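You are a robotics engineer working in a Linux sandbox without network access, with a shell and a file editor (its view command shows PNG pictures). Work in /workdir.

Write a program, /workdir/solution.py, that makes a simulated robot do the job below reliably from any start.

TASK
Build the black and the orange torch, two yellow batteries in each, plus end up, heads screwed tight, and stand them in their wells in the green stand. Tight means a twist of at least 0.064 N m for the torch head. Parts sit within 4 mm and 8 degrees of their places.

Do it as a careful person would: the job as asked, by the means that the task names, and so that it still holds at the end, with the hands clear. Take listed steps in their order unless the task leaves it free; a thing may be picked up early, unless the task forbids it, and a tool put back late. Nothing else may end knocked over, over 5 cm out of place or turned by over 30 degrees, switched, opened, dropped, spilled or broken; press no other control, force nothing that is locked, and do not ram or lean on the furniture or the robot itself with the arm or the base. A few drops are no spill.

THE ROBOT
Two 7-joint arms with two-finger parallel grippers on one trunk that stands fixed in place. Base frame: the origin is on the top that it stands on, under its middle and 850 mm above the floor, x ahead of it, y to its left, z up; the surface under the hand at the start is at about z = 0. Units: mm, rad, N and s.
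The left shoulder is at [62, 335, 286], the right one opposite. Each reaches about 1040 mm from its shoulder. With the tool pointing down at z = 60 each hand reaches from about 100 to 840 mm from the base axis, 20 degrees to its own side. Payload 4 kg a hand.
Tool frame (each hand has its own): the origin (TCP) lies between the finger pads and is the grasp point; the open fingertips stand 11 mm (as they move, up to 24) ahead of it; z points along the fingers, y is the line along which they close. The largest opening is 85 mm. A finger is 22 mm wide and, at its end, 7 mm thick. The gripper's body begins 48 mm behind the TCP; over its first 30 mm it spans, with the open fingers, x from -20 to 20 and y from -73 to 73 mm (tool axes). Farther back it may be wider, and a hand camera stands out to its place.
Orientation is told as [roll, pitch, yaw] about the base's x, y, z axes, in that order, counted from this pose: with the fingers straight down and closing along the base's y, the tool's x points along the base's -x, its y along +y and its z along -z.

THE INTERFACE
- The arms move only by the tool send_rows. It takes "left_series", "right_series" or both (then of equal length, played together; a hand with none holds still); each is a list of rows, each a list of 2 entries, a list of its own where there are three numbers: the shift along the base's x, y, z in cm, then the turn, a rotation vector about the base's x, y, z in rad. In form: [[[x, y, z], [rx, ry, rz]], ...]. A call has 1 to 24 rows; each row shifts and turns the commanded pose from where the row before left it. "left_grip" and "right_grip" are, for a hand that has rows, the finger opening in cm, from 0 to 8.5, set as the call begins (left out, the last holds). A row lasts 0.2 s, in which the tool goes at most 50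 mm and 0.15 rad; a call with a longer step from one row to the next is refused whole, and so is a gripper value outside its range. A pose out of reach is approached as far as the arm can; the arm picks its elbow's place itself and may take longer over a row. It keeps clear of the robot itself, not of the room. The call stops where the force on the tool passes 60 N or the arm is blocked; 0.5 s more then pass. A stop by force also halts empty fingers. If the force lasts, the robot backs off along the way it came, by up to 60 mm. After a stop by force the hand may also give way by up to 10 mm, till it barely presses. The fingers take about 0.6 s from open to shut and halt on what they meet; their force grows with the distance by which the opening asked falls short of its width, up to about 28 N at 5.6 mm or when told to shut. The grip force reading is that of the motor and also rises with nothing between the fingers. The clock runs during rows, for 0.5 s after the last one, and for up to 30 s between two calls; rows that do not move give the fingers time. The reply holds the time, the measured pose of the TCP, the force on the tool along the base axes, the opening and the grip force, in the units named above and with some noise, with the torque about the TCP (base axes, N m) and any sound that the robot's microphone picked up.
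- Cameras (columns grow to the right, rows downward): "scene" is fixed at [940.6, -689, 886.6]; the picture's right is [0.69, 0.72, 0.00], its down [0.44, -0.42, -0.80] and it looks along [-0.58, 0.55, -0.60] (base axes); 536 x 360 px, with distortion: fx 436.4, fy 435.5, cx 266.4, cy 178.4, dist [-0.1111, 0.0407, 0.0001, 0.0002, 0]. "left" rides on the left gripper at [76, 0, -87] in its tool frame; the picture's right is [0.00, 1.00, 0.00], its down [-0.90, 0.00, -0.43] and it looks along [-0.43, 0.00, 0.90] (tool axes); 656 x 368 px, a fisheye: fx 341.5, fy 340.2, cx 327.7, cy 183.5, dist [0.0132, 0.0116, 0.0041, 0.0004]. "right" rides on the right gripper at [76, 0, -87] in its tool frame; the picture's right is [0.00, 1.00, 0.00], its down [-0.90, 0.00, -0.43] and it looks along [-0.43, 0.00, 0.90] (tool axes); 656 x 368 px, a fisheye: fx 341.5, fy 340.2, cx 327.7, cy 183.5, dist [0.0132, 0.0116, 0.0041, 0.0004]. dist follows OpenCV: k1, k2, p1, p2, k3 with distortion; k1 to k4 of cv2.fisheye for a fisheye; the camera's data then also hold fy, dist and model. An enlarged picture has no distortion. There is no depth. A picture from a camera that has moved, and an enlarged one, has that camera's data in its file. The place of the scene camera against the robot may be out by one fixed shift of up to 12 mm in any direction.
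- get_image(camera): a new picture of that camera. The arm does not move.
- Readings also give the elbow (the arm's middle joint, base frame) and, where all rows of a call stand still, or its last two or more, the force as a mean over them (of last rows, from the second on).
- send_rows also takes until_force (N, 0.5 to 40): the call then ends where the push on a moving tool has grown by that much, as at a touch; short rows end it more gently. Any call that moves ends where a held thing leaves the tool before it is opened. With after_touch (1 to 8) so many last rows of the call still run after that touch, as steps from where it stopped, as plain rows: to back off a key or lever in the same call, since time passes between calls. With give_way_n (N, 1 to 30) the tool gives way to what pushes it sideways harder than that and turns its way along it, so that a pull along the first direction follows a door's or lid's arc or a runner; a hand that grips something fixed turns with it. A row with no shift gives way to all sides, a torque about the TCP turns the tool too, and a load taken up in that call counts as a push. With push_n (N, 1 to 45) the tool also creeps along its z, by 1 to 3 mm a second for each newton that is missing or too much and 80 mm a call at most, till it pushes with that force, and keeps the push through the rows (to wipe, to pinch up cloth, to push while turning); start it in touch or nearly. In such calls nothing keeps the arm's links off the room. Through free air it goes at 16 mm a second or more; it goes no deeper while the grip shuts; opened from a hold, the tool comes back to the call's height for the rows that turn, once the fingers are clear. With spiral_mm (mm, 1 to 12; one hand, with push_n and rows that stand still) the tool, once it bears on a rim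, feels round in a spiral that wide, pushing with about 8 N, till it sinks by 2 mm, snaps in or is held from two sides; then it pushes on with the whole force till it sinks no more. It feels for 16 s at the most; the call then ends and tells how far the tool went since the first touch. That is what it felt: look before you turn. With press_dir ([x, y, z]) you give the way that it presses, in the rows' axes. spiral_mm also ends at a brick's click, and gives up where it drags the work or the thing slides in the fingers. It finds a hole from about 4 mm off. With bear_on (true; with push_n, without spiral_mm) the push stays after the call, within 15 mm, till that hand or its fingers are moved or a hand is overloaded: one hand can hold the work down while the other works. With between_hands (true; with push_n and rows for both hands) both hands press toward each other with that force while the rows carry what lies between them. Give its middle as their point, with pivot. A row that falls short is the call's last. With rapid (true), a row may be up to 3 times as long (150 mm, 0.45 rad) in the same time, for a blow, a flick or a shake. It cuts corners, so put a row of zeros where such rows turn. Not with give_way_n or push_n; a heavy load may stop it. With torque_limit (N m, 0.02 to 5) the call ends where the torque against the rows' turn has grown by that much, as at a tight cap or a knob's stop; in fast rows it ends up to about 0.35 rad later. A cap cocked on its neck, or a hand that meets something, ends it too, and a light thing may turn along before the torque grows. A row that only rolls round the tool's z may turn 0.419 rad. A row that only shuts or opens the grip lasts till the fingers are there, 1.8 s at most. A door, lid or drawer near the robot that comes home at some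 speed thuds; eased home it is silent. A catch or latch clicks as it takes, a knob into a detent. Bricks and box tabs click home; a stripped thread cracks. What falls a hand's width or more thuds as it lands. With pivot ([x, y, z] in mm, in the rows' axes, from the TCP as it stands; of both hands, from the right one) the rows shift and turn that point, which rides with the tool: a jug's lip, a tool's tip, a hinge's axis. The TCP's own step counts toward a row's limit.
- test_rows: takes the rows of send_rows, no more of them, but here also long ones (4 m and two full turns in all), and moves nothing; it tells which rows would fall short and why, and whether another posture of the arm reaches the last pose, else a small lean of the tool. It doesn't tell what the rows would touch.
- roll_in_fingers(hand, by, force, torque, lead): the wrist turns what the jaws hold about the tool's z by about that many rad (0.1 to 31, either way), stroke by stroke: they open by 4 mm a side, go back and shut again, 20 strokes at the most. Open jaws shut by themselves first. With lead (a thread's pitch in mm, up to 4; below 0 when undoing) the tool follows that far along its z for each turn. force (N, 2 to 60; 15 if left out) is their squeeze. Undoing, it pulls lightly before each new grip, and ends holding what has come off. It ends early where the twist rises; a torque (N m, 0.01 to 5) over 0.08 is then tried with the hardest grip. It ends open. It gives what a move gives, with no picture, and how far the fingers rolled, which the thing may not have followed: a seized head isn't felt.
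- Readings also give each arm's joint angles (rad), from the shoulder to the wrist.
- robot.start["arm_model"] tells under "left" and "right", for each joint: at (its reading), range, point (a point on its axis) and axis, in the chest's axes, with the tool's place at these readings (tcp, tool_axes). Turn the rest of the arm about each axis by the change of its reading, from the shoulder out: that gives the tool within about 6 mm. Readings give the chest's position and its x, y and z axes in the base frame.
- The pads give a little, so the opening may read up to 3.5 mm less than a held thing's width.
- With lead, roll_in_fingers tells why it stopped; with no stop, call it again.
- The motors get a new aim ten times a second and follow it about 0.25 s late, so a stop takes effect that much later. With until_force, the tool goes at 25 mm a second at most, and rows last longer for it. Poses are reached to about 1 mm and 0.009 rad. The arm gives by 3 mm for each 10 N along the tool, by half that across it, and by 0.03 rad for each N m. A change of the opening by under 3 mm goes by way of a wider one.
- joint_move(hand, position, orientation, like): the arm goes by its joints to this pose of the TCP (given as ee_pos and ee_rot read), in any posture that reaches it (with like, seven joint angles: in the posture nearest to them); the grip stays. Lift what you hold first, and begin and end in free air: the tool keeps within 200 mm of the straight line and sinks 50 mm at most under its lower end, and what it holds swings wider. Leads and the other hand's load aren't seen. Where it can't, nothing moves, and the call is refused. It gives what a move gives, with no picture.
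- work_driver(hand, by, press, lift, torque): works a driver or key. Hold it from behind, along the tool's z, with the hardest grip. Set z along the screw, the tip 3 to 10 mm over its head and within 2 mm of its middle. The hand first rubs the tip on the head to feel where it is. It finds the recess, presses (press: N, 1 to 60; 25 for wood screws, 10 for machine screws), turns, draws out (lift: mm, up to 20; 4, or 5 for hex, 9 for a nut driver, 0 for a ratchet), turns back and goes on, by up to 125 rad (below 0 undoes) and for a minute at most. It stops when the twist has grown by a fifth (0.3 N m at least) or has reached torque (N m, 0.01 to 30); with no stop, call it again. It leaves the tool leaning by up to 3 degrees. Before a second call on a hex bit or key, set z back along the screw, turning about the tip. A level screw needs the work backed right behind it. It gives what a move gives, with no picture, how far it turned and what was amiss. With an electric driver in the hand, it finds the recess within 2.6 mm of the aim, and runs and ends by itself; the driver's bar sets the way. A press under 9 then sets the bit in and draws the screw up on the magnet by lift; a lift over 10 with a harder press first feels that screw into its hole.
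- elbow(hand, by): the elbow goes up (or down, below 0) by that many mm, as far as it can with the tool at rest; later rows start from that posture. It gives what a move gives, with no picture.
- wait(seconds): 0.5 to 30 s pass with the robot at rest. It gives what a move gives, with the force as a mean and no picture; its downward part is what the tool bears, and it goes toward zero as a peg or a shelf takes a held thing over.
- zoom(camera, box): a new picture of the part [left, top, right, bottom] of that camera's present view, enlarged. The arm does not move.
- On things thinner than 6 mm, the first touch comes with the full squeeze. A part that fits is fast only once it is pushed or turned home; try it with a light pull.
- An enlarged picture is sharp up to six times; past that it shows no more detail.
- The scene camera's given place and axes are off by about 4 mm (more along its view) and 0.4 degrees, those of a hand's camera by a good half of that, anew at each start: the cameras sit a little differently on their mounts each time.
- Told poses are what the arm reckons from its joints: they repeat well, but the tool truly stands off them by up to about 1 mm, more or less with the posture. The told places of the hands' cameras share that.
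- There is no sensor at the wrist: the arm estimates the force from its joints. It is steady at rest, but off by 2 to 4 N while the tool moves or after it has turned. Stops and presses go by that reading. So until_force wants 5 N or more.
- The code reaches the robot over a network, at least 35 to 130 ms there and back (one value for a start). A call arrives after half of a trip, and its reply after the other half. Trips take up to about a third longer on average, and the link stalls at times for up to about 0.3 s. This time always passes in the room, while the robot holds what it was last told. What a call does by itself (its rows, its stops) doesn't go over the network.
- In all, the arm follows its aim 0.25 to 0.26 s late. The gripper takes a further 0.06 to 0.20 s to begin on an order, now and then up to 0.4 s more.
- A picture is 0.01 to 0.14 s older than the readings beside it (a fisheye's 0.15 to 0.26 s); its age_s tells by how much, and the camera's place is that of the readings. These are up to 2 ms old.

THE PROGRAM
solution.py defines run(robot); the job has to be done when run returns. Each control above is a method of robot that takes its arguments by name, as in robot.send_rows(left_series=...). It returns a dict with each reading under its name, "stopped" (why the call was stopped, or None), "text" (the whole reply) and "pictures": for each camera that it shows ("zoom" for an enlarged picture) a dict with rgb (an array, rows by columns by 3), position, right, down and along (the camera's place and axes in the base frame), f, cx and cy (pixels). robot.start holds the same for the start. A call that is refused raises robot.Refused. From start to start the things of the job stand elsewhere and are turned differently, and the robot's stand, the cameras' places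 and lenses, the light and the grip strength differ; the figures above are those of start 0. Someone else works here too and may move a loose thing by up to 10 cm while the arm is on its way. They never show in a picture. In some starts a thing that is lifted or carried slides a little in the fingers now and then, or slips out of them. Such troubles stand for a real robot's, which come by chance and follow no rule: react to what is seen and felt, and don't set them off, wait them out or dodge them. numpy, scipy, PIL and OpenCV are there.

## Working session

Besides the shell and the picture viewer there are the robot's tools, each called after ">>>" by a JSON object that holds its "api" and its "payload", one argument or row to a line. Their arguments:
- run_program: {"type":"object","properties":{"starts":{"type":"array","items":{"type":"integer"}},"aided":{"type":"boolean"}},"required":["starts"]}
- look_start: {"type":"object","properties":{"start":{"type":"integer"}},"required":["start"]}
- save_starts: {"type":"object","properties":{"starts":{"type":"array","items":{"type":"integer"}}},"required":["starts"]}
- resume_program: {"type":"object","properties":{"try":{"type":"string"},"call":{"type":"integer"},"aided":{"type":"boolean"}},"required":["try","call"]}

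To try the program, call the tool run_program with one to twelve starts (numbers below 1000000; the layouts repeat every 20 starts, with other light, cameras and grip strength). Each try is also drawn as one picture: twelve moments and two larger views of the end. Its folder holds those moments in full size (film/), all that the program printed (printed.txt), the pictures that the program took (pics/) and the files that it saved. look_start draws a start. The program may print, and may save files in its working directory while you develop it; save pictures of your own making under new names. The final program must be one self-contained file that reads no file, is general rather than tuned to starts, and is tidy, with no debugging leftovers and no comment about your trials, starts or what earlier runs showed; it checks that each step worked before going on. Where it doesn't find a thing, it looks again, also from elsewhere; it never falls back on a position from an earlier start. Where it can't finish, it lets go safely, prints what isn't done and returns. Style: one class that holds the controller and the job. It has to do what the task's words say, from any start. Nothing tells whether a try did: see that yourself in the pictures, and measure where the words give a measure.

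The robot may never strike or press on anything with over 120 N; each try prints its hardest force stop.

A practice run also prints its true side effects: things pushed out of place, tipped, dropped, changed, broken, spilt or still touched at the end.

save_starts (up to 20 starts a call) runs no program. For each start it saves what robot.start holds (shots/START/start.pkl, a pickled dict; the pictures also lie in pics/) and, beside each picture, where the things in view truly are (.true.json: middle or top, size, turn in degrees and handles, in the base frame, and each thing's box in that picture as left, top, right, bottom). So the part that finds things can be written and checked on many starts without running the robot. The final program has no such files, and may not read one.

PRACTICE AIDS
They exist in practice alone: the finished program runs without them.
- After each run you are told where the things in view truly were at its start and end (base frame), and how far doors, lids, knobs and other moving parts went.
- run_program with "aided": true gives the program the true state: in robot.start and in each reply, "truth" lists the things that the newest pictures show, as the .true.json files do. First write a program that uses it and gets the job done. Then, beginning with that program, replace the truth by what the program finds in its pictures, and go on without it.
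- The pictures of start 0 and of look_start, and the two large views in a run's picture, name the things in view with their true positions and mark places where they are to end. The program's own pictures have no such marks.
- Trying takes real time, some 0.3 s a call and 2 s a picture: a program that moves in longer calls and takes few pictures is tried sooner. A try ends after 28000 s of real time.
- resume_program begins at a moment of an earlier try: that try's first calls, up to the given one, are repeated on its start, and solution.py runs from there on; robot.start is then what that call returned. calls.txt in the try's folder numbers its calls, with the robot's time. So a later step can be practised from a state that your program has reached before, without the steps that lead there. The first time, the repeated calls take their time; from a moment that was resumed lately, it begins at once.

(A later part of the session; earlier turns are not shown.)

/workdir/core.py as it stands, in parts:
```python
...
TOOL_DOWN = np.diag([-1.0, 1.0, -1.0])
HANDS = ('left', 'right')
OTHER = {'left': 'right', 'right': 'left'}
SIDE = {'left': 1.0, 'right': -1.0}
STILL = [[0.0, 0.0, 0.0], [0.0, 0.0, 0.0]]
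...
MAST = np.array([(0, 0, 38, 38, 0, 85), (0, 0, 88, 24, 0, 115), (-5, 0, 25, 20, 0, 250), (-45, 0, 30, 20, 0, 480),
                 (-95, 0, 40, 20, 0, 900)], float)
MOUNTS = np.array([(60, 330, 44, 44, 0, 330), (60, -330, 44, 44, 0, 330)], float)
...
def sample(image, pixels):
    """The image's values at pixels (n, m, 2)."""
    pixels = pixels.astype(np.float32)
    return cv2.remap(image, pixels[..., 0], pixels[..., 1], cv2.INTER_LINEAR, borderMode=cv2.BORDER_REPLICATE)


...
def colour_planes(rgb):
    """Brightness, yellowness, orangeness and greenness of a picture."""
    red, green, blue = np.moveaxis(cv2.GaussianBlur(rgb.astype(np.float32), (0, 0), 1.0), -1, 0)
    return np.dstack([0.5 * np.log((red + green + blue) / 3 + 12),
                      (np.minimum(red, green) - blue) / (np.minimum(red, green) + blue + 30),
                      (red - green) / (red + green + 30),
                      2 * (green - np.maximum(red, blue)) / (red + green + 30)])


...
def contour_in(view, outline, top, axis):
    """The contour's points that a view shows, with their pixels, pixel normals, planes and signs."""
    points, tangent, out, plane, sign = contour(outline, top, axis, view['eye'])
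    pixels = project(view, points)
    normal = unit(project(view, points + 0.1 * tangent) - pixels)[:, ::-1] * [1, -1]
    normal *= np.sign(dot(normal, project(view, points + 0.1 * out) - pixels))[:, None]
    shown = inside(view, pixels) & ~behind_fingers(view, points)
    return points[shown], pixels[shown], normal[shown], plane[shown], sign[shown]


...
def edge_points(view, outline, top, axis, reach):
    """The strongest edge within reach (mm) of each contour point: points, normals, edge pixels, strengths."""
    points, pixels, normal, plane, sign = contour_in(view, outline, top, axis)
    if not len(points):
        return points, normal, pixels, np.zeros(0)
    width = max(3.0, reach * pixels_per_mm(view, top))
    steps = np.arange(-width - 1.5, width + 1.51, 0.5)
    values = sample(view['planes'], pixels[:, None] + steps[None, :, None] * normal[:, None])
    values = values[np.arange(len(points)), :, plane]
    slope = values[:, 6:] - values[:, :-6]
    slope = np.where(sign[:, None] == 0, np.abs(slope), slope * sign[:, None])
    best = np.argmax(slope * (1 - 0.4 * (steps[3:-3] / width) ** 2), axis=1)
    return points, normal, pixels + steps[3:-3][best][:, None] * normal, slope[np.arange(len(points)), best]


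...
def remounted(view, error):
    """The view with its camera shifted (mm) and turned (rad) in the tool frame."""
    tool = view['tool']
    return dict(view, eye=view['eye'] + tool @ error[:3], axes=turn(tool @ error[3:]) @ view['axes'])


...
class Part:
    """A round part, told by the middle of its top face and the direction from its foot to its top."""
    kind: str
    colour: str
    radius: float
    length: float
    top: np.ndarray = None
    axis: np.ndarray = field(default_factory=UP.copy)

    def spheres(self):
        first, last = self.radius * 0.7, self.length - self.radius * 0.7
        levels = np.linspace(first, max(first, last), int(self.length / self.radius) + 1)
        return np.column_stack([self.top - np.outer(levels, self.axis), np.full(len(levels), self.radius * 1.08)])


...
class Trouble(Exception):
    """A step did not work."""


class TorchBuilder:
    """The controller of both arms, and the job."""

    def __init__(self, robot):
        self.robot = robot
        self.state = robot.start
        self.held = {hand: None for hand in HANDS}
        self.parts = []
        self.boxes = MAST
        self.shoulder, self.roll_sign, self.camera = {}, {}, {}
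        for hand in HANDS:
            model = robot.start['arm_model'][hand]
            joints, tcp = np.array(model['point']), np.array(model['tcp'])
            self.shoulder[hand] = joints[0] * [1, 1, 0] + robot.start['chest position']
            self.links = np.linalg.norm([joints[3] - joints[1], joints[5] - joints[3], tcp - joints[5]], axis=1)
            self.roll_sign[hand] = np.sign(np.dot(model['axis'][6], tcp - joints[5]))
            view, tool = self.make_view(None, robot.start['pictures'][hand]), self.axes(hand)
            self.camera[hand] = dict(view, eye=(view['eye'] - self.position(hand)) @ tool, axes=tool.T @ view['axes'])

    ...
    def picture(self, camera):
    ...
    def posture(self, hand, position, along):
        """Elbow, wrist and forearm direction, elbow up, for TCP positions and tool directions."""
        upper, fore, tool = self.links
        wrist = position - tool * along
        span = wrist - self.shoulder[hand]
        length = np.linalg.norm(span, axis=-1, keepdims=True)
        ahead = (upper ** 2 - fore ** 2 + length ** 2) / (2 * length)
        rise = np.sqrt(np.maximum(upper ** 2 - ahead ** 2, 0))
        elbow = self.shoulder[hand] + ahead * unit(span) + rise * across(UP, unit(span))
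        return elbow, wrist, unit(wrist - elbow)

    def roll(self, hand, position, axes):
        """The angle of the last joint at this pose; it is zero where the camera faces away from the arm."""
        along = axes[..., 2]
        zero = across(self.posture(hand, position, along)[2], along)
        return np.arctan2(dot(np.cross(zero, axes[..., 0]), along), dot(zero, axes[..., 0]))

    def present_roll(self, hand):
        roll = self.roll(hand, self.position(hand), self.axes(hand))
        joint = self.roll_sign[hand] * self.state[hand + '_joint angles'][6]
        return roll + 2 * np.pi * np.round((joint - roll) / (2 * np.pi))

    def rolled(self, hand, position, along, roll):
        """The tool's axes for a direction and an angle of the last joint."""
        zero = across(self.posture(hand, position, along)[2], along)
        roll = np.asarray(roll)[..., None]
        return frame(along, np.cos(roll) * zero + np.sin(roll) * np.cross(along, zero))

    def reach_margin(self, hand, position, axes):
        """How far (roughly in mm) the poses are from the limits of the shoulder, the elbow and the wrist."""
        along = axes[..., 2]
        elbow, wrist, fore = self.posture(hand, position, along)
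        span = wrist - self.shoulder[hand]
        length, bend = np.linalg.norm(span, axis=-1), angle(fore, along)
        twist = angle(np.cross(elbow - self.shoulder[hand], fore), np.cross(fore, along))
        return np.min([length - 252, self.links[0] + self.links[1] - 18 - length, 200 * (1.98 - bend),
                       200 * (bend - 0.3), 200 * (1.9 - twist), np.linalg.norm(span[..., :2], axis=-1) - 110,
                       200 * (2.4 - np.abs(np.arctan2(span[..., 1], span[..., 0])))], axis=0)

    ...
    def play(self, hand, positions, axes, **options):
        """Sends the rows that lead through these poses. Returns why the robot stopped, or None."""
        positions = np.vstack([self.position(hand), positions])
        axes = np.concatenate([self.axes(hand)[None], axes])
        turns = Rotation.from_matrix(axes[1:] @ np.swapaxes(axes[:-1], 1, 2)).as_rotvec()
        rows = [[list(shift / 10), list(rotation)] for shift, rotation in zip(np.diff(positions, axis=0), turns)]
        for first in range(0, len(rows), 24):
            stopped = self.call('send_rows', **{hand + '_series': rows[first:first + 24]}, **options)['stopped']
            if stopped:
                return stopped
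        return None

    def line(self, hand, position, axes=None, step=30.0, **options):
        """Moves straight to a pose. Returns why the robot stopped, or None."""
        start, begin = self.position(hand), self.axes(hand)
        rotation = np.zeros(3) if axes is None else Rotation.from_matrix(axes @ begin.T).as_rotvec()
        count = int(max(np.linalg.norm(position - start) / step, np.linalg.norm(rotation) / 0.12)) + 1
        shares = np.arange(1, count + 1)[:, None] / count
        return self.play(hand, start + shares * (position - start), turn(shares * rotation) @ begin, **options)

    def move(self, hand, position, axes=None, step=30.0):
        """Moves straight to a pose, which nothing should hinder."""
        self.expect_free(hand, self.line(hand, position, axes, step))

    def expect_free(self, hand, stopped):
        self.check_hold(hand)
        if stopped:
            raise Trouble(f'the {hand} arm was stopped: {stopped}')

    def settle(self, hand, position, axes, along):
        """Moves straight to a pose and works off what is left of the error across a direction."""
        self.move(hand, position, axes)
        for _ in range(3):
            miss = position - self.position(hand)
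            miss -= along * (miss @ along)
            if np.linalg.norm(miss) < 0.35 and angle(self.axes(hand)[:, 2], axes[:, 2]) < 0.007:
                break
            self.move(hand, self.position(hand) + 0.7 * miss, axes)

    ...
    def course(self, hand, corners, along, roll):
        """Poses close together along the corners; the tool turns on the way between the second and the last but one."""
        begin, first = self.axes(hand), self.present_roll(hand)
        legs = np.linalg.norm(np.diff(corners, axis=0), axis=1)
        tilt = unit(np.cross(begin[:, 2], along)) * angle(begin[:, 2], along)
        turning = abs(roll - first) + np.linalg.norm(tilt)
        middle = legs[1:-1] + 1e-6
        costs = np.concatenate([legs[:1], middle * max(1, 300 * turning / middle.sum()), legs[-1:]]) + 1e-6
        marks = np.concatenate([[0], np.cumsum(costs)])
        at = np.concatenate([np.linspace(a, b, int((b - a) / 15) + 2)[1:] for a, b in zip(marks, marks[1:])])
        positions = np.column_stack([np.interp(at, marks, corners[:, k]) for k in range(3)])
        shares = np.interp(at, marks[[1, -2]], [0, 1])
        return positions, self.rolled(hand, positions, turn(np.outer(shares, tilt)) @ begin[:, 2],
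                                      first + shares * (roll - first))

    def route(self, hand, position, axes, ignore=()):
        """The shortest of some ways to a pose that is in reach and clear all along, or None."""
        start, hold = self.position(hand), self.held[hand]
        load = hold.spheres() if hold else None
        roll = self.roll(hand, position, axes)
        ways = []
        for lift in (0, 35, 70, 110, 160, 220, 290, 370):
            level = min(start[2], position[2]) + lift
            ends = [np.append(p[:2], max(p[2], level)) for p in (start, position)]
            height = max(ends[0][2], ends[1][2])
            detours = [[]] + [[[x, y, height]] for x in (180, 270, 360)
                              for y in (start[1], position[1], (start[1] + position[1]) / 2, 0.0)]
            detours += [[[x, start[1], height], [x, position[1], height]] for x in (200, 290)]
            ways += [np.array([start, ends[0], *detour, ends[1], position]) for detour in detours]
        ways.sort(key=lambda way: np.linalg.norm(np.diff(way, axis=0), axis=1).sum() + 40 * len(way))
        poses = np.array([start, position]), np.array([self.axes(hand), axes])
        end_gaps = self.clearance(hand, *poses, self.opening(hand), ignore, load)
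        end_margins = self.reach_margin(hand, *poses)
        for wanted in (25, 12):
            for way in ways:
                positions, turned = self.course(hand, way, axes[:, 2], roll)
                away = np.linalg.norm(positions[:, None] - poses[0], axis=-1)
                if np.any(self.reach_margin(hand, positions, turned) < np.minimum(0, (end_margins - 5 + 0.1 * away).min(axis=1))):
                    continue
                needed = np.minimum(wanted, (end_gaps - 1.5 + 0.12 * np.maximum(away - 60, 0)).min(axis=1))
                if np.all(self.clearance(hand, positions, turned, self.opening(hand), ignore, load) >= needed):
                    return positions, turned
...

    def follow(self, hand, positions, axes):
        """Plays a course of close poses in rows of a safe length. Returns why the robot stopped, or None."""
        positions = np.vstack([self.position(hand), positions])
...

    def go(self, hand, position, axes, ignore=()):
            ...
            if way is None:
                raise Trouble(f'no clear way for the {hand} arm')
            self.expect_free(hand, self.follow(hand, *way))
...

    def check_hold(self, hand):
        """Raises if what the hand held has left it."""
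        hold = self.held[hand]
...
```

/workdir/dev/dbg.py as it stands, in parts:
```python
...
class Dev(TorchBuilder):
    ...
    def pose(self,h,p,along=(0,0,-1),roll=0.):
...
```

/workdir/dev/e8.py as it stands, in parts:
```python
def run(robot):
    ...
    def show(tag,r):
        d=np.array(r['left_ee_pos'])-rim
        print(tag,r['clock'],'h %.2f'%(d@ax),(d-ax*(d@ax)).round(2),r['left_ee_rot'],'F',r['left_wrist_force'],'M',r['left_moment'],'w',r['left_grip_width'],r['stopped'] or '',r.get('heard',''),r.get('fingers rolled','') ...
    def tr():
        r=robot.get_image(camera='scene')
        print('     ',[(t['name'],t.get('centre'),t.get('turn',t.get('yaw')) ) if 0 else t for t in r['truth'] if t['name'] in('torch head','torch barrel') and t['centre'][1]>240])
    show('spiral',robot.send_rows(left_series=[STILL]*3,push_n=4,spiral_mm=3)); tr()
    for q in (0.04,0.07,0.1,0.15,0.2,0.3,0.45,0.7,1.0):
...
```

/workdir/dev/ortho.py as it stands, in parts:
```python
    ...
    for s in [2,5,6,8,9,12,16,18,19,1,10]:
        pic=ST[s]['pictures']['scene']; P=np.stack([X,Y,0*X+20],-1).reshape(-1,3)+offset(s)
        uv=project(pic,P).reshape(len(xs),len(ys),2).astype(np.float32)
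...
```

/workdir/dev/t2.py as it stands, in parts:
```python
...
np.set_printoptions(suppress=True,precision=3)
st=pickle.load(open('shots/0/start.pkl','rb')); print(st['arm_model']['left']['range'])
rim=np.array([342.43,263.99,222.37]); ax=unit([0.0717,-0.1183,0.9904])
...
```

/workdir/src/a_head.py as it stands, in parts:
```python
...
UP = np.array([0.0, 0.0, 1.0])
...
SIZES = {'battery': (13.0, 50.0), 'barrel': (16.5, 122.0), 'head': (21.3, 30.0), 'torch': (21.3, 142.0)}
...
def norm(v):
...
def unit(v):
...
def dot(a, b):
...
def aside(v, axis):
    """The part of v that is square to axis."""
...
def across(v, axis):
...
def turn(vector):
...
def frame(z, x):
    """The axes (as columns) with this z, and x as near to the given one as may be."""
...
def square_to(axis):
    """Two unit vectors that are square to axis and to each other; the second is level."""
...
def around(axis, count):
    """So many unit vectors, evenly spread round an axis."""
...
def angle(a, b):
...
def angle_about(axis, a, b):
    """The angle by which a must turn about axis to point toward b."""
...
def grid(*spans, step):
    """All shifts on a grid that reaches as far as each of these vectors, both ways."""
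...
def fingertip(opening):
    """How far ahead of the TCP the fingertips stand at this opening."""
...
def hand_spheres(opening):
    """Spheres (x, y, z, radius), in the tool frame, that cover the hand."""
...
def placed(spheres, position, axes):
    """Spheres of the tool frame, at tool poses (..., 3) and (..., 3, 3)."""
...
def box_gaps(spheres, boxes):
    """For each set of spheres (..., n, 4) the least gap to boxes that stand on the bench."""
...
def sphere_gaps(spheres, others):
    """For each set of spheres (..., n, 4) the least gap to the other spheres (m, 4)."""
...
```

```bash
cd /workdir && wc -l src/a_head.py && cat > src/b_vision.py <<'EOF'
# Vision. A view is a picture with its camera's lens, place ('eye') and axes.

def project(view, points):
    """The pixels (..., 2) at which a view shows points."""
    x, y, z = np.moveaxis((points - view['eye']) @ view['axes'], -1, 0)
    k = view.get('dist')
    if view.get('model') == 'fisheye':
        r = np.hypot(x, y) + 1e-9
        t = np.minimum(np.arctan2(r, z), 1.5)
        scale = t * (1 + k[0] * t ** 2 + k[1] * t ** 4 + k[2] * t ** 6 + k[3] * t ** 8) / r
    else:
        scale = 1 / np.maximum(z, 1.0)
        if k is not None:
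            r2 = np.minimum((x * x + y * y) * scale ** 2, 2.0)
            scale = scale * (1 + k[0] * r2 + k[1] * r2 ** 2)
    return np.stack([view['cx'] + view['f'] * x * scale, view['cy'] + view.get('fy', view['f']) * y * scale], -1)


def pixels_per_mm(view, point):
    return view['f'] / norm(point - view['eye'])


def inside(view, pixels):
    rows, columns = view['rgb'].shape[:2]
    return np.all((pixels >= 2) & (pixels <= [columns - 3, rows - 3]), axis=-1)


def sample(image, pixels):
    """The image's values at pixels (n, m, 2)."""
    pixels = pixels.astype(np.float32)
    return cv2.remap(image, pixels[..., 0], pixels[..., 1], cv2.INTER_LINEAR, borderMode=cv2.BORDER_REPLICATE)


def sample_planes(planes, plane, pixels):
    """The values at pixels (n, m, 2), each of the n rows in its own colour plane."""
    values = np.empty(pixels.shape[:2], np.float32)
    for index in np.unique(plane):
        values[plane == index] = sample(planes[index], pixels[plane == index])
    return values


def colour_planes(rgb):
    """Brightness, yellowness, orangeness and greenness of a picture."""
    red, green, blue = cv2.split(cv2.GaussianBlur(rgb.astype(np.float32), (0, 0), 1.0))
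    return [0.5 * np.log((red + green + blue) / 3 + 12),
            (np.minimum(red, green) - blue) / (np.minimum(red, green) + blue + 30),
            (red - green) / (red + green + 30),
            2 * (green - np.maximum(red, blue)) / (red + green + 30)]


def colour_map(view, height):
    """Where each colour shows on a level over the bench, on a 2 mm grid: the places, and a mask for each colour."""
    x, y = np.meshgrid(np.arange(-150.0, 800, 2), np.arange(-750.0, 800, 2), indexing='ij')
    places = np.dstack([x, y, np.full_like(x, height)])
    pixels = project(view, places)
    shown = inside(view, pixels)
    if not shown.any():
        return places, dict.fromkeys(('yellow', 'orange', 'green', 'black'), shown)
    rgb = sample(view['rgb'], pixels).astype(np.float32)
    bench = rgb[shown]
    white = np.median(bench[bench.min(axis=1) >= np.percentile(bench.min(axis=1), 70)], axis=0) + 1
    hue, saturation, value = cv2.split(cv2.cvtColor(rgb / white, cv2.COLOR_RGB2HSV))
    vivid = shown & (saturation > 0.4) & (value > 0.15)
    return places, {'yellow': vivid & (hue > 33) & (hue < 58), 'orange': vivid & (hue > 8) & (hue <= 33),
                    'green': shown & (saturation > 0.22) & (value > 0.15) & (hue > 100) & (hue < 175),
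                    'black': shown & (value < 0.45) & (saturation < 0.4)}


def behind(eye, points, spheres):
    """Which points are hidden from eye by any of the spheres."""
    sight, centres = (points - eye)[..., None, :], spheres[:, :3] - eye
    nearest = sight * np.clip(dot(sight, centres) / dot(sight, sight), 0, 1)[..., None]
    return np.any(norm(nearest - centres) < spheres[:, 3], axis=-1)


def hidden(view, points):
    """Which points the fingers of the camera's own hand, or the view's 'cover' of spheres, hide."""
    if 'tcp' not in view:
        return np.zeros(len(points), bool)
    half, tip = view['opening'] / 2, fingertip(view['opening'])
    eye, ends = (view['eye'] - view['tcp']) @ view['tool'], (points - view['tcp']) @ view['tool']
    lengths = np.minimum(np.linspace(50, 160, 40)[:, None], norm(ends - eye))
    x, y, z = np.moveaxis(eye + unit(ends - eye) * lengths[..., None], -1, 0)
    pad = (np.abs(x) < 12.5) & (np.abs(y) > half - 0.7) & (np.abs(y) < half + 15) & (z < tip + 1.5)
    link = (np.abs(x) < 21) & (np.abs(y) > half - 8) & (np.abs(y) < 75) & (z < tip - 38)
    return np.any(pad | link, axis=0) | behind(view['eye'], points, view.get('cover', np.zeros((0, 4))))


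def contour(outline, top, axis, eye):
    """The points of an outline that face eye: places, tangents, outward directions, planes and signs."""
    toward = across(eye - top + 1e-6, axis)
    sideways = np.cross(axis, toward)
    distance, height = dot(eye - top, toward), dot(eye - top, axis)
    pieces = [(np.zeros((0, 3)),) * 3 + (np.zeros(0, int),) * 2]
    for kind, radius, level, plane, sign in outline:
        flank = np.arccos(radius / max(distance, radius))
        facing = 1 if level == 0 else -1
        open_by = 0 if kind == 'side' else facing * (height - level)
        if kind in ('ring', 'near') and open_by < 0.25 * distance:
            continue
        if kind == 'ring':
            first, last = 0.05, 2 * np.pi - 0.05
        elif kind == 'near':
            first, last = -1.3, 1.3
        elif kind == 'end' and open_by > 0:
            first, last = flank + 0.2, 2 * np.pi - flank - 0.2
        elif flank > 0.6:
            first, last = 0.15 - flank, flank - 0.15
        else:
            continue
        if kind == 'side':
            count = int(min(level[1] - level[0], 60) / 1.6)
            angles, levels = np.repeat([-flank, flank], count), np.tile(np.linspace(*level, count), 2)
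        else:
            angles = np.linspace(first, last, int((last - first) * radius / 1.3))
            levels = np.full(len(angles), level)
        radial = np.outer(np.cos(angles), toward) + np.outer(np.sin(angles), sideways)
        tangent = 0 * radial + axis if kind == 'side' else np.cross(axis, radial)
        out = {'band': 0 * radial - axis, 'end': radial + facing * axis}.get(kind, radial)
        pieces.append((top + np.outer(levels, axis) + radius * radial, tangent, out,
                       np.full(len(out), plane), np.full(len(out), sign)))
    return [np.concatenate(column) for column in zip(*pieces)]


def contour_in(view, outline, top, axis):
    """The contour's points that a view shows, with their pixels, pixel normals, planes and signs."""
    points, tangent, out, plane, sign = contour(outline, top, axis, view['eye'])
    pixels = project(view, points)
    normal = unit(project(view, points + 0.1 * tangent) - pixels)[:, ::-1] * [1, -1]
    normal *= np.sign(dot(normal, project(view, points + 0.1 * out) - pixels))[:, None]
    shown = inside(view, pixels) & ~hidden(view, points)
    return points[shown], pixels[shown], normal[shown], plane[shown], sign[shown]


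def match(view, outline, guesses, blur):
    """Tries guesses (top, axis, shifts) of an outline's place. Returns the best one's score, top and axis.

    Each point counts for it where it lies on an edge that is blur (mm) wide, and against it where not.
    """
    width = max(1.0, blur * pixels_per_mm(view, guesses[0][0]))
    planes = {row[3]: cv2.GaussianBlur(view['planes'][row[3]], (0, 0), 0.7 * width) for row in outline}
    best = -np.inf, guesses[0][0], guesses[0][1]
    for top, axis, shifts in guesses:
        points, _, normal, plane, sign = contour_in(view, outline, top, axis)
        if len(points) < 20:
            continue
        pixels, step = project(view, points[:, None] + shifts), width * normal[:, None]
        slope = sample_planes(planes, plane, pixels + step) - sample_planes(planes, plane, pixels - step)
        slope = np.where(sign[:, None] == 0, np.abs(slope), slope * sign[:, None])
        scores = np.sum(np.tanh(slope / 0.15) - 0.3, axis=0)
        if scores.max() > best[0]:
            best = scores.max(), top + shifts[np.argmax(scores)], axis
    return best


def edge_points(view, outline, top, axis, reach):
    """The strongest edge within reach (mm) of each contour point: points, normals, edge pixels, strengths."""
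    points, pixels, normal, plane, sign = contour_in(view, outline, top, axis)
    width = max(3.0, reach * pixels_per_mm(view, top))
    steps = np.arange(-width - 1.5, width + 1.51, 0.5)
    values = sample_planes(view['planes'], plane, pixels[:, None] + steps[None, :, None] * normal[:, None])
    slope = values[:, 6:] - values[:, :-6]
    slope = np.where(sign[:, None] == 0, np.abs(slope), slope * sign[:, None])
    best = np.argmax(slope * (1 - 0.4 * (steps[3:-3] / width) ** 2), axis=1)
    return points, normal, pixels + steps[3:-3][best][:, None] * normal, slope[np.arange(len(points)), best]


def remounted(view, error):
    """The view with its camera shifted (mm) and turned (rad) in the tool frame."""
    tool = view['tool']
    return dict(view, eye=view['eye'] + tool @ error[:3], axes=turn(tool @ error[3:]) @ view['axes'])


MOUNT_SPREAD = np.array([2.5, 2.5, 2.5, 0.004, 0.004, 0.004])


@dataclass
class Fit:
    """Where an outline was found, the share of it that lies on edges, and so many points in all."""
    top: np.ndarray
    axis: np.ndarray
    share: float
    count: int
    mount: np.ndarray

    @property
    def score(self):
        return (self.share - 0.4) * self.count


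def fit(views, outline, top, axis, shifts, turns, mount=False, reaches=(1.5, 0.8, 0.5)):
    """Fits an outline to the edges in views, from top and axis.

    The three shifts (mm) and two turns (rotation vectors) tell by about how much it may be off.
    With mount, the camera's error of mounting is fitted too.
    """
    def unpack(x):
        seen = [remounted(view, x[5:] * MOUNT_SPREAD) for view in views] if mount else views
        return top + x[:3] @ shifts, turn(x[3:5] @ turns), seen

    def misses(x, matches):
        centre, rotation, seen = unpack(x)
        return np.concatenate([dot(project(view, centre + local @ rotation.T) - found, normal) / scale
                               for view, (local, normal, found, scale) in zip(seen, matches)])

    def cost(x, matches):
        miss = misses(x, matches) / 0.15
        return np.concatenate([0.3 * np.sign(miss) * np.sqrt(np.log1p(miss ** 2)), x])

    x = np.zeros(11 if mount else 5)
    for reach in reaches:
        centre, rotation, seen = unpack(x)
        matches, count = [], 0
        for view in seen:
            points, normal, found, strength = edge_points(view, outline, centre, rotation @ axis, reach)
            good = strength > 0.025
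            count += len(points)
            matches.append(((points[good] - centre) @ rotation, normal[good], found[good], pixels_per_mm(view, centre)))
        x = least_squares(cost, x, args=(matches,), x_scale='jac', max_nfev=25).x
    centre, rotation, _ = unpack(x)
    tolerance = max(0.3, 1.0 / pixels_per_mm(views[0], centre))
    share = np.sum(np.abs(misses(x, matches)) < tolerance) / max(count, 40)
    return Fit(centre, rotation @ axis, share, count, x[5:] * MOUNT_SPREAD if mount else np.zeros(6))


def fit_standing(view, outline, top, axis, span):
    """Finds an outline of known level and axis within span (mm) of where it is expected."""
    plane = square_to(axis)
    for reach, step in ((span, 1.2), (2.0, 0.5)):
        top = match(view, outline, [(top, axis, grid(*(reach * plane), step=step))], step)[1]
    return fit([view], outline, top, axis, np.vstack([20 * plane, 0.2 * axis]), 0.002 * plane)


def fit_lying(view, outline, top, axis, length, span, sweep):
    """Finds the outline of a lying part within span (mm) and sweep (rad) of where it is expected."""
    for reach, arc, step in ((span, sweep, 1.5), (3.0, 5 / length, 0.7)):
        middle, shifts = top - axis * length / 2, grid([reach, 0, 0], [0, reach, 0], step=step)
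        axes = turn(grid(arc * UP, step=3 * step / length)) @ axis
        _, top, axis = match(view, outline, [(middle + a * length / 2, a, shifts) for a in axes], step)
    return fit([view], outline, top, axis, np.diag([20, 20, 0.7]), np.array([0.3 * UP, 0.02 * np.cross(UP, axis)]))


def find_tab(view, top, axis):
    """The direction of the brass tab on a barrel's rim, which lies over its switch; None if it does not show."""
    directions = around(axis, 180)
    points = top + np.array([14.5, 15.2])[:, None, None] * directions
    green = sample(view['rgb'], project(view, points))[..., 1].astype(float).min(axis=0)
    green[hidden(view, points[0])] = np.median(green)
    smooth = np.convolve(np.tile(green, 3), np.hanning(11)[1:-1] / 5, 'same')[180:360]
    peak = np.argmax(smooth)
    if smooth[peak] < 1.3 * np.median(green) + 5:
        return None
    weights = np.maximum(green - (smooth[peak] + np.median(green)) / 2, 0) * (directions @ directions[peak] > 0.95)
    return unit(weights @ directions)


# The things of the job

@dataclass(eq=False)
class Part:
    """A round part, told by the middle of its top face and the direction from its foot to its top.

    top is None while its place is not known; it is then sought from `near` on. key is the direction of a
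    barrel's switch, and sunk how deep the part sits in something.
    """
    colour: str
    kind: str
    top: np.ndarray = None
    axis: np.ndarray = field(default_factory=UP.copy)
    key: np.ndarray = None
    sunk: float = 0.0
    near: np.ndarray = None

    def __str__(self):
        return f'{self.colour} {self.kind}'

    @property
    def radius(self):
        return SIZES[self.kind][0]

    @property
    def length(self):
        return SIZES[self.kind][1]

    @property
    def middle(self):
        return self.top - self.axis * self.length / 2

    @property
    def foot(self):
        return self.top - self.axis * self.length

    @property
    def lying(self):
        return abs(self.axis[2]) < 0.7

    def spheres(self):
        first, last = self.radius * 0.7, self.length - self.radius * 0.7
        levels = np.linspace(first, max(first, last), int(1.5 * self.length / self.radius) + 1)
        return np.column_stack([self.top - np.outer(levels, self.axis), np.full(len(levels), self.radius * 1.1)])

    def carried(self, position, axes):
        """This part, which is told in the tool frame, in the base frame."""
        return replace(self, top=position + axes @ self.top, axis=axes @ self.axis,
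                       key=None if self.key is None else axes @ self.key)

    def gripped(self, position, axes):
        """This part in the frame of a tool at this pose."""
        return self.carried(-axes.T @ position, axes.T)

    def tool_poses(self, top, axis, keys):
        """Tool poses that bring this part, told in the tool frame, to top and axis, turned toward each of keys."""
        key = square_to(self.axis)[0] if self.key is None else self.key
        axes = frame(axis, keys) @ frame(self.axis, key).T
        return top - axes @ self.top, axes


@dataclass
class Seat:
    """Where a part is to go: a mouth with its outline (None for the bare bench), and how deep the foot goes in.

    In a firm seat the part comes to bear; in another it is let go as far down as the fingers can take it.
    key is the direction in which a barrel's switch has to point.
    """
    outline: str
    top: np.ndarray
    axis: np.ndarray
    depth: float
    firm: bool
    key: np.ndarray = None


@dataclass
class Grasp:
    hand: str
    position: np.ndarray
    axes: np.ndarray
    opening: float
    direct: bool


class Trouble(Exception):
    """A step did not work."""


EOF
```

```text
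214 src/a_head.py
```

```bash
cd /workdir && cat > src/c_control.py <<'EOF'
class TorchBuilder:
    """The controller of both arms, and the job."""

    def __init__(self, robot):
        self.robot = robot
        self.state = robot.start
        self.held = dict.fromkeys(HANDS)        # the part in each hand
        self.hold = dict.fromkeys(HANDS)        # and how it sits there, in the tool frame
        self.parked = set()
        self.parts = []
        self.boxes = MAST
        self.wells, self.tube, self.nest = {}, None, None
        self.shoulder, self.roll_sign, self.camera = {}, {}, {}
        for hand in HANDS:
            model = robot.start['arm_model'][hand]
            joints, tcp = np.array(model['point']), np.array(model['tcp'])
            self.shoulder[hand] = joints[0] * [1, 1, 0] + robot.start['chest position']
            self.links = norm(np.array([joints[3] - joints[1], joints[5] - joints[3], tcp - joints[5]]))
            self.roll_sign[hand] = np.sign(np.dot(model['axis'][6], tcp - joints[5]))
            view, tool = self.make_view('scene', robot.start['pictures'][hand]), self.axes(hand)
            self.camera[hand] = dict(view, eye=(view['eye'] - self.position(hand)) @ tool, axes=tool.T @ view['axes'])
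        self.camera['scene'] = self.make_view('scene', robot.start['pictures']['scene'])

    # Readings

    def call(self, control, **arguments):
        try:
            reply = getattr(self.robot, control)(**arguments)
        except self.robot.Refused as refusal:
            raise Trouble(f'{control} was refused: {refusal}') from None
        self.state = {**self.state, **reply}
        return reply

    def position(self, hand):
        return np.array(self.state[hand + '_ee_pos'], float)

    def axes(self, hand):
        return Rotation.from_euler('xyz', self.state[hand + '_ee_rot']).as_matrix() @ TOOL_DOWN

    def opening(self, hand):
        return self.state[hand + '_grip_width']

    def load(self, hand):
        """The part in the hand, where it now is."""
        return self.hold[hand].carried(self.position(hand), self.axes(hand))

    def holder(self, part):
        return next((hand for hand in HANDS if self.held[hand] is part), None)

    # Pictures

    def lens_at(self, hand, position, axes):
        """What the hand's camera would be at this pose of the tool, on which it rides."""
        mount = self.camera[hand]
        return dict(mount, tcp=position, tool=axes, opening=self.opening(hand), eye=position + axes @ mount['eye'],
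                    axes=axes @ mount['axes'])

    def lens(self, camera):
        return self.lens_at(camera, self.position(camera), self.axes(camera)) if camera in HANDS else self.camera[camera]

    def make_view(self, camera, picture):
        view = dict(picture, planes=colour_planes(picture['rgb']))
        if camera in HANDS:
            lens = self.lens(camera)
            return dict(view, **{name: lens[name] for name in ('tcp', 'tool', 'opening', 'eye', 'axes')})
        axes = Rotation.from_matrix(np.column_stack([picture[k] for k in ('right', 'down', 'along')])).as_matrix()
        return dict(view, eye=np.array(picture['position'], float), axes=axes)

    def picture(self, camera):
        return self.make_view(camera, self.call('get_image', camera=camera)['pictures'][camera])

    def close_up(self, camera, points, margin):
        """An enlarged picture of what lies within margin (mm) of the points."""
        lens, points = self.lens(camera), np.reshape(points, (-1, 3))
        size = np.array(lens['rgb'].shape[1::-1])
        pixels, spare = project(lens, points), margin * pixels_per_mm(lens, points)[:, None]
        low, high = np.clip([(pixels - spare).min(axis=0), (pixels + spare).max(axis=0)], 0, size)
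        half = np.clip(max(high - low) / 2, size[0] / 12, size[1] / 2 - 1)
        middle = np.clip((low + high) / 2, half, size - half - 1)
        box = [int(v) for v in (*(middle - half), *(middle + half))]
        return self.make_view(camera, self.call('zoom', camera=camera, box=box)['pictures']['zoom'])

    # Reach and clearance

    def posture(self, hand, position, along):
        """Elbow, wrist and forearm direction, elbow up, for TCP positions and tool directions."""
        upper, fore, tool = self.links
        wrist = position - tool * along
        span = wrist - self.shoulder[hand]
        length = norm(span)[..., None]
        ahead = (upper ** 2 - fore ** 2 + length ** 2) / (2 * length)
        rise = np.sqrt(np.maximum(upper ** 2 - ahead ** 2, 0))
        elbow = self.shoulder[hand] + ahead * unit(span) + rise * across(UP, unit(span))
        return elbow, wrist, unit(wrist - elbow)

    def roll(self, hand, position, axes):
        """The angle of the last joint at this pose; it is zero where the camera faces away from the arm."""
        along = axes[..., 2]
        return angle_about(along, self.posture(hand, position, along)[2], axes[..., 0])

    def present_roll(self, hand):
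        roll = self.roll(hand, self.position(hand), self.axes(hand))
        joint = self.roll_sign[hand] * self.state[hand + '_joint angles'][6]
        return roll + 2 * np.pi * np.round((joint - roll) / (2 * np.pi))

    def rolled(self, hand, position, along, roll):
        """The tool's axes for a direction and an angle of the last joint."""
        zero = across(self.posture(hand, position, along)[2], along)
        roll = np.asarray(roll)[..., None]
        return frame(along, np.cos(roll) * zero + np.sin(roll) * np.cross(along, zero))

    def reach_margin(self, hand, position, axes):
        """How far (roughly in mm) the poses are from the limits of the shoulder, the elbow and the wrist."""
        along = axes[..., 2]
        elbow, wrist, fore = self.posture(hand, position, along)
        span = wrist - self.shoulder[hand]
        length, bend = norm(span), angle(fore, along)
        twist = angle(np.cross(elbow - self.shoulder[hand], fore), np.cross(fore, along))
        return np.min([length - 252, self.links[0] + self.links[1] - 18 - length, 200 * (1.98 - bend),
                       200 * (bend - 0.3), 200 * (1.9 - twist), norm(span[..., :2]) - 110,
                       200 * (2.4 - np.abs(np.arctan2(span[..., 1], span[..., 0])))], axis=0)

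    def in_reach(self, hand, position, axes, margin=4.0):
        return (self.reach_margin(hand, position, axes) > margin) & (np.abs(self.roll(hand, position, axes)) < ROLL_LIMIT)

    def arm_spheres(self, hand, position, axes, opening, elbow=None):
        """Spheres (..., n, 4) that cover the hand and, as the last six, the forearm at these poses."""
        planned, wrist, _ = self.posture(hand, position, axes[..., 2])
        elbow = planned if elbow is None else elbow
        centres = wrist[..., None, :] + np.linspace(0.15, 1, 6)[:, None] * (elbow - wrist)[..., None, :]
        forearm = np.concatenate([centres, np.full(centres.shape[:-1] + (1,), 62.0)], axis=-1)
        return np.concatenate([placed(hand_spheres(opening), position, axes), forearm], axis=-2)

    def loose_spheres(self, ignore=()):
        return [part.spheres() for part in self.parts
                if part.top is not None and part not in ignore and not self.holder(part)]

    def clearance(self, hand, position, axes, opening, ignore=(), load=None, other_arm=False):
        """The least gap from the arm, and from a load (a part in the tool frame), to all else."""
        spheres = self.arm_spheres(hand, position, axes, opening)
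        gap = box_gaps(spheres[..., :-6, :], MOUNTS)
        if load:
            spheres = np.concatenate([spheres, placed(load.spheres(), position, axes)], axis=-2)
        gap = np.min([gap, box_gaps(spheres, self.boxes), (spheres[..., 2] - spheres[..., 3]).min(axis=-1)], axis=0)
        things = self.loose_spheres(ignore)
        if other_arm:
            other = OTHER[hand]
            arm = self.arm_spheres(other, self.position(other), self.axes(other), self.opening(other),
                                   np.array(self.state[other + '_elbow']))
            things.append(arm + [0, 0, 0, 15])
        return np.minimum(gap, sphere_gaps(spheres, np.concatenate(things))) if things else gap

    def room(self, hand, positions, axes, opening, ignore=(), load=None):
        """The clearance at each of the poses; -inf where one is out of reach."""
        gaps, able = np.full(len(positions), -np.inf), self.in_reach(hand, positions, axes)
        if able.any():
            gaps[able] = self.clearance(hand, positions[able], axes[able], opening, ignore, load)
        return gaps

    def effort(self, hand, positions, axes):
        """A cost of getting to these poses, by which to choose between otherwise equal ones."""
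        strain = np.maximum(0, 1 - self.reach_margin(hand, positions, axes) / 30)
        return (norm(positions - self.position(hand)) / 600 + strain + 1.0 * (hand in self.parked)
                + 0.2 * np.abs(self.roll(hand, positions, axes) - self.present_roll(hand)))

    # Moves

    def play(self, hand, positions, axes, **options):
        """Sends the rows that lead through these poses. Returns why the robot stopped, or None."""
        self.parked.discard(hand)
        positions = np.vstack([self.position(hand), positions])
        axes = np.concatenate([self.axes(hand)[None], axes])
        turns = Rotation.from_matrix(axes[1:] @ np.swapaxes(axes[:-1], 1, 2)).as_rotvec()
        rows = np.stack([np.diff(positions, axis=0) / 10, turns], axis=1).tolist()
        for first in range(0, len(rows), 24):
            stopped = self.call('send_rows', **{hand + '_series': rows[first:first + 24]}, **options)['stopped']
            self.check_hold(hand)
            if stopped:
                return stopped
        return None

    def line(self, hand, position, axes=None, step=30.0, **options):
        """Moves straight to a pose. Returns why the robot stopped, or None."""
        start, begin = self.position(hand), self.axes(hand)
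        rotation = np.zeros(3) if axes is None else Rotation.from_matrix(axes @ begin.T).as_rotvec()
        count = int(max(norm(position - start) / step, norm(rotation) / 0.12)) + 1
        shares = np.arange(1, count + 1)[:, None] / count
        return self.play(hand, start + shares * (position - start), turn(shares * rotation) @ begin, **options)

    def move(self, hand, position, axes=None, step=30.0):
        """Moves straight to a pose, which nothing should hinder."""
        stopped = self.line(hand, position, axes, step)
        if stopped:
            raise Trouble(f'the {hand} arm was stopped: {stopped}')

    def shift(self, hand, by, step=30.0):
        self.move(hand, self.position(hand) + by, step=step)

    def settle(self, hand, position, axes, along):
        """Moves straight to a pose and works off what is left of the error across a direction."""
        self.move(hand, position, axes)
        for _ in range(2):
            miss = aside(position - self.position(hand), along)
            if norm(miss) < 0.45 and angle(self.axes(hand)[:, 2], axes[:, 2]) < 0.007:
                break
            self.move(hand, self.position(hand) + 0.7 * miss, axes)

    def grip(self, hand, opening):
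        if abs(opening - self.opening(hand)) > 2:
            self.call('send_rows', **{hand + '_series': [STILL], hand + '_grip': min(opening, 85.0) / 10})

    def release(self, hand, extra=16.0):
        part, self.held[hand], self.hold[hand] = self.held[hand], None, None
        self.grip(hand, 2 * part.radius + extra)

    def check_hold(self, hand):
        """Raises if what the hand held has left it."""
        part = self.held[hand]
        if part and (self.opening(hand) < min(2 * part.radius, 33) - 7 or 'left the tool' in str(self.state['stopped'])):
            part.near = self.load(hand).middle
            if part.top is not None and norm(aside(part.near - part.middle, part.axis)) > 15:
                part.top = None
            self.held[hand] = self.hold[hand] = None
            self.call('wait', seconds=2)
            raise Trouble(f'the {part} slipped from the {hand} hand')

    def course(self, hand, corners, along, roll):
        """Poses close together along the corners; the tool turns on the way between the second and the last but one."""
        begin, first = self.axes(hand), self.present_roll(hand)
        legs = norm(np.diff(corners, axis=0))
        tilt = unit(np.cross(begin[:, 2], along)) * angle(begin[:, 2], along)
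        turning = abs(roll - first) + norm(tilt)
        middle = legs[1:-1] + 1e-6
        costs = np.concatenate([legs[:1], middle * max(1, 200 * turning / middle.sum()), legs[-1:]]) + 1e-6
        marks = np.concatenate([[0], np.cumsum(costs)])
        at = np.concatenate([np.linspace(a, b, int((b - a) / 18) + 2)[1:] for a, b in zip(marks, marks[1:])])
        positions = np.column_stack([np.interp(at, marks, corners[:, k]) for k in range(3)])
        shares = np.interp(at, marks[[1, -2]], [0, 1])
        return positions, self.rolled(hand, positions, turn(np.outer(shares, tilt)) @ begin[:, 2],
                                      first + shares * (roll - first))

    def route(self, hand, position, axes):
        """The shortest of some ways to a pose that is in reach and clear all along, or None."""
        start, roll = self.position(hand), self.roll(hand, position, axes)
        ways = []
        for lift in (0, 35, 70, 110, 160, 220, 290, 370):
            level = min(start[2], position[2]) + lift
            ends = [np.append(p[:2], max(p[2], level)) for p in (start, position)]
            height = max(ends[0][2], ends[1][2])
            detours = [[]] + [[[x, y, height]] for x in (180, 270, 360)
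                              for y in (start[1], position[1], (start[1] + position[1]) / 2, 0.0)]
            detours += [[[x, start[1], height], [x, position[1], height]] for x in (200, 290, 370)]
            ways += [np.array([start, ends[0], *detour, ends[1], position]) for detour in detours]
        ways.sort(key=lambda way: norm(np.diff(way, axis=0)).sum() + 40 * len(way))

        def gaps(*poses):
            return self.clearance(hand, *poses, self.opening(hand), load=self.hold[hand], other_arm=True)

        ends = np.array([start, position]), np.array([self.axes(hand), axes])
        end_gaps, end_margins = gaps(*ends), self.reach_margin(hand, *ends)
        narrow = None
        for way in ways:
            positions, turned = self.course(hand, way, axes[:, 2], roll)
            away = norm(positions[:, None] - ends[0])
            least_margin = np.minimum(0, (end_margins - 5 + 0.1 * away).min(axis=1))
            if np.any(self.reach_margin(hand, positions, turned) < least_margin):
                continue
            least_gap = (end_gaps - 1.5 + 0.12 * np.maximum(away - 60, 0)).min(axis=1)
            found = gaps(positions, turned)
            if np.all(found >= np.minimum(25, least_gap)):
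                return positions, turned
            if narrow is None and np.all(found >= np.minimum(12, least_gap)):
                narrow = positions, turned
        return narrow

    def follow(self, hand, positions, axes):
        """Plays a course of close poses in rows of a safe length."""
        positions = np.vstack([self.position(hand), positions])
        turns = Rotation.from_matrix(np.concatenate([self.axes(hand)[None], axes]))
        steps = np.maximum(norm(np.diff(positions, axis=0)) / (32 if self.held[hand] else 44),
                           (turns[1:] * turns[:-1].inv()).magnitude() / 0.135) + 1e-6
        marks = np.concatenate([[0], np.cumsum(steps)])
        count = int(marks[-1] + 1) + 1
        weights = np.minimum(1, (np.minimum(np.arange(count), np.arange(count)[::-1]) + 1) / 2)
        at = np.minimum(np.cumsum(weights) / weights.sum(), 1) * marks[-1]
        stopped = self.play(hand, np.column_stack([np.interp(at, marks, positions[:, k]) for k in range(3)]),
                            Slerp(marks, turns)(at).as_matrix())
        if stopped:
            raise Trouble(f'the {hand} arm was stopped: {stopped}')

    def go(self, hand, positions, axes, costs=None):
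        """Takes the hand by a clear way to a pose, or to the cheapest of several that it can get to."""
        positions, axes = np.reshape(positions, (-1, 3)), np.reshape(axes, (-1, 3, 3))
        costs = np.zeros(1) if costs is None else costs
        for index in np.argsort(costs)[:min(5, np.isfinite(costs).sum())]:
            for _ in range(3):
                way = self.route(hand, positions[index], axes[index])
                if way is None:
                    break
                self.follow(hand, *way)
                turned = Rotation.from_matrix(axes[index] @ self.axes(hand).T).magnitude()
                if norm(positions[index] - self.position(hand)) < 4 and turned < 0.03:
                    return index
        raise Trouble(f'no clear way for the {hand} arm')

    def park(self, hand):
        """Takes a hand out of the other's way, to its own side."""
        if hand not in self.parked:
            places = np.array([[x, SIDE[hand] * 580, z] for x in (280.0, 350.0) for z in (300.0, 360.0)])
            along = np.tile(-UP, (len(places), 1))
            axes = self.rolled(hand, places, along, np.full(len(places), np.clip(self.present_roll(hand), -2, 2)))
            self.go(hand, places, axes, np.arange(len(places)))
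            self.parked.add(hand)

    def vantage(self, point, directions, distance, hands=HANDS):
        """Takes a camera to look at a point from one of these directions. Returns its hand."""
        options = []
        for hand in (hand for hand in hands if not self.held[hand]):
            sights = [[-np.sin(off), 0, np.cos(off)] for off in (0.05, 0.25, 0.5)]
            axes = np.concatenate([frame(-direction, around(direction, 16)) @ frame(sight, [1, 0, 0]).T
                                   for direction in directions for sight in sights])
            eyes = point + distance * np.repeat(directions, 16 * len(sights), axis=0)
            positions = eyes - axes @ self.camera[hand]['eye']
            costs = self.effort(hand, positions, axes) + 2 * angle(axes[:, :, 2], -UP)
            best = np.argsort(np.where(self.in_reach(hand, positions, axes), costs, np.inf))[:150]
            positions, axes, costs = positions[best], axes[best], costs[best]
            costs[self.room(hand, positions, axes, self.opening(hand)) < 15] = np.inf
            options.append((costs.min(), hand, positions, axes, costs))
        _, hand, *poses = min(options, key=lambda option: option[0])
        if not np.isfinite(poses[2]).any():
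            raise Trouble('no hand can look from there')
        self.park(OTHER[hand])
        self.go(hand, *poses)
        return hand

    def hover(self, hand, position, axes, outline, top, axis):
        """Goes to the pose, or a little to one side of it, so that the camera shows most of an outline."""
        sideways = across(axes[:, 0] - axes[:, 2] * 0.7, UP)
        offsets = np.array([0.0, -25, 25, -50, 50, -75, -100])
        positions, all_axes = position + np.outer(offsets, sideways), np.tile(axes, (len(offsets), 1, 1))
        costs = np.abs(offsets) / 400
        for index, place in enumerate(positions):
            lens = self.lens_at(hand, place, axes)
            if self.hold[hand]:
                lens['cover'] = self.hold[hand].carried(place, axes).spheres()
            costs[index] -= 0.01 * len(contour_in(lens, outline, top, axis)[0])
            costs[index] += max(0, 0.4 - angle(lens['eye'] - top, axis)) * any(row[0] == 'side' for row in outline)
        gaps = self.room(hand, positions, all_axes, self.opening(hand), load=self.hold[hand])
        costs[(gaps < 12) & (offsets != 0)] = np.inf
        self.go(hand, positions, all_axes, costs)

EOF
```

```text
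(no output)
```

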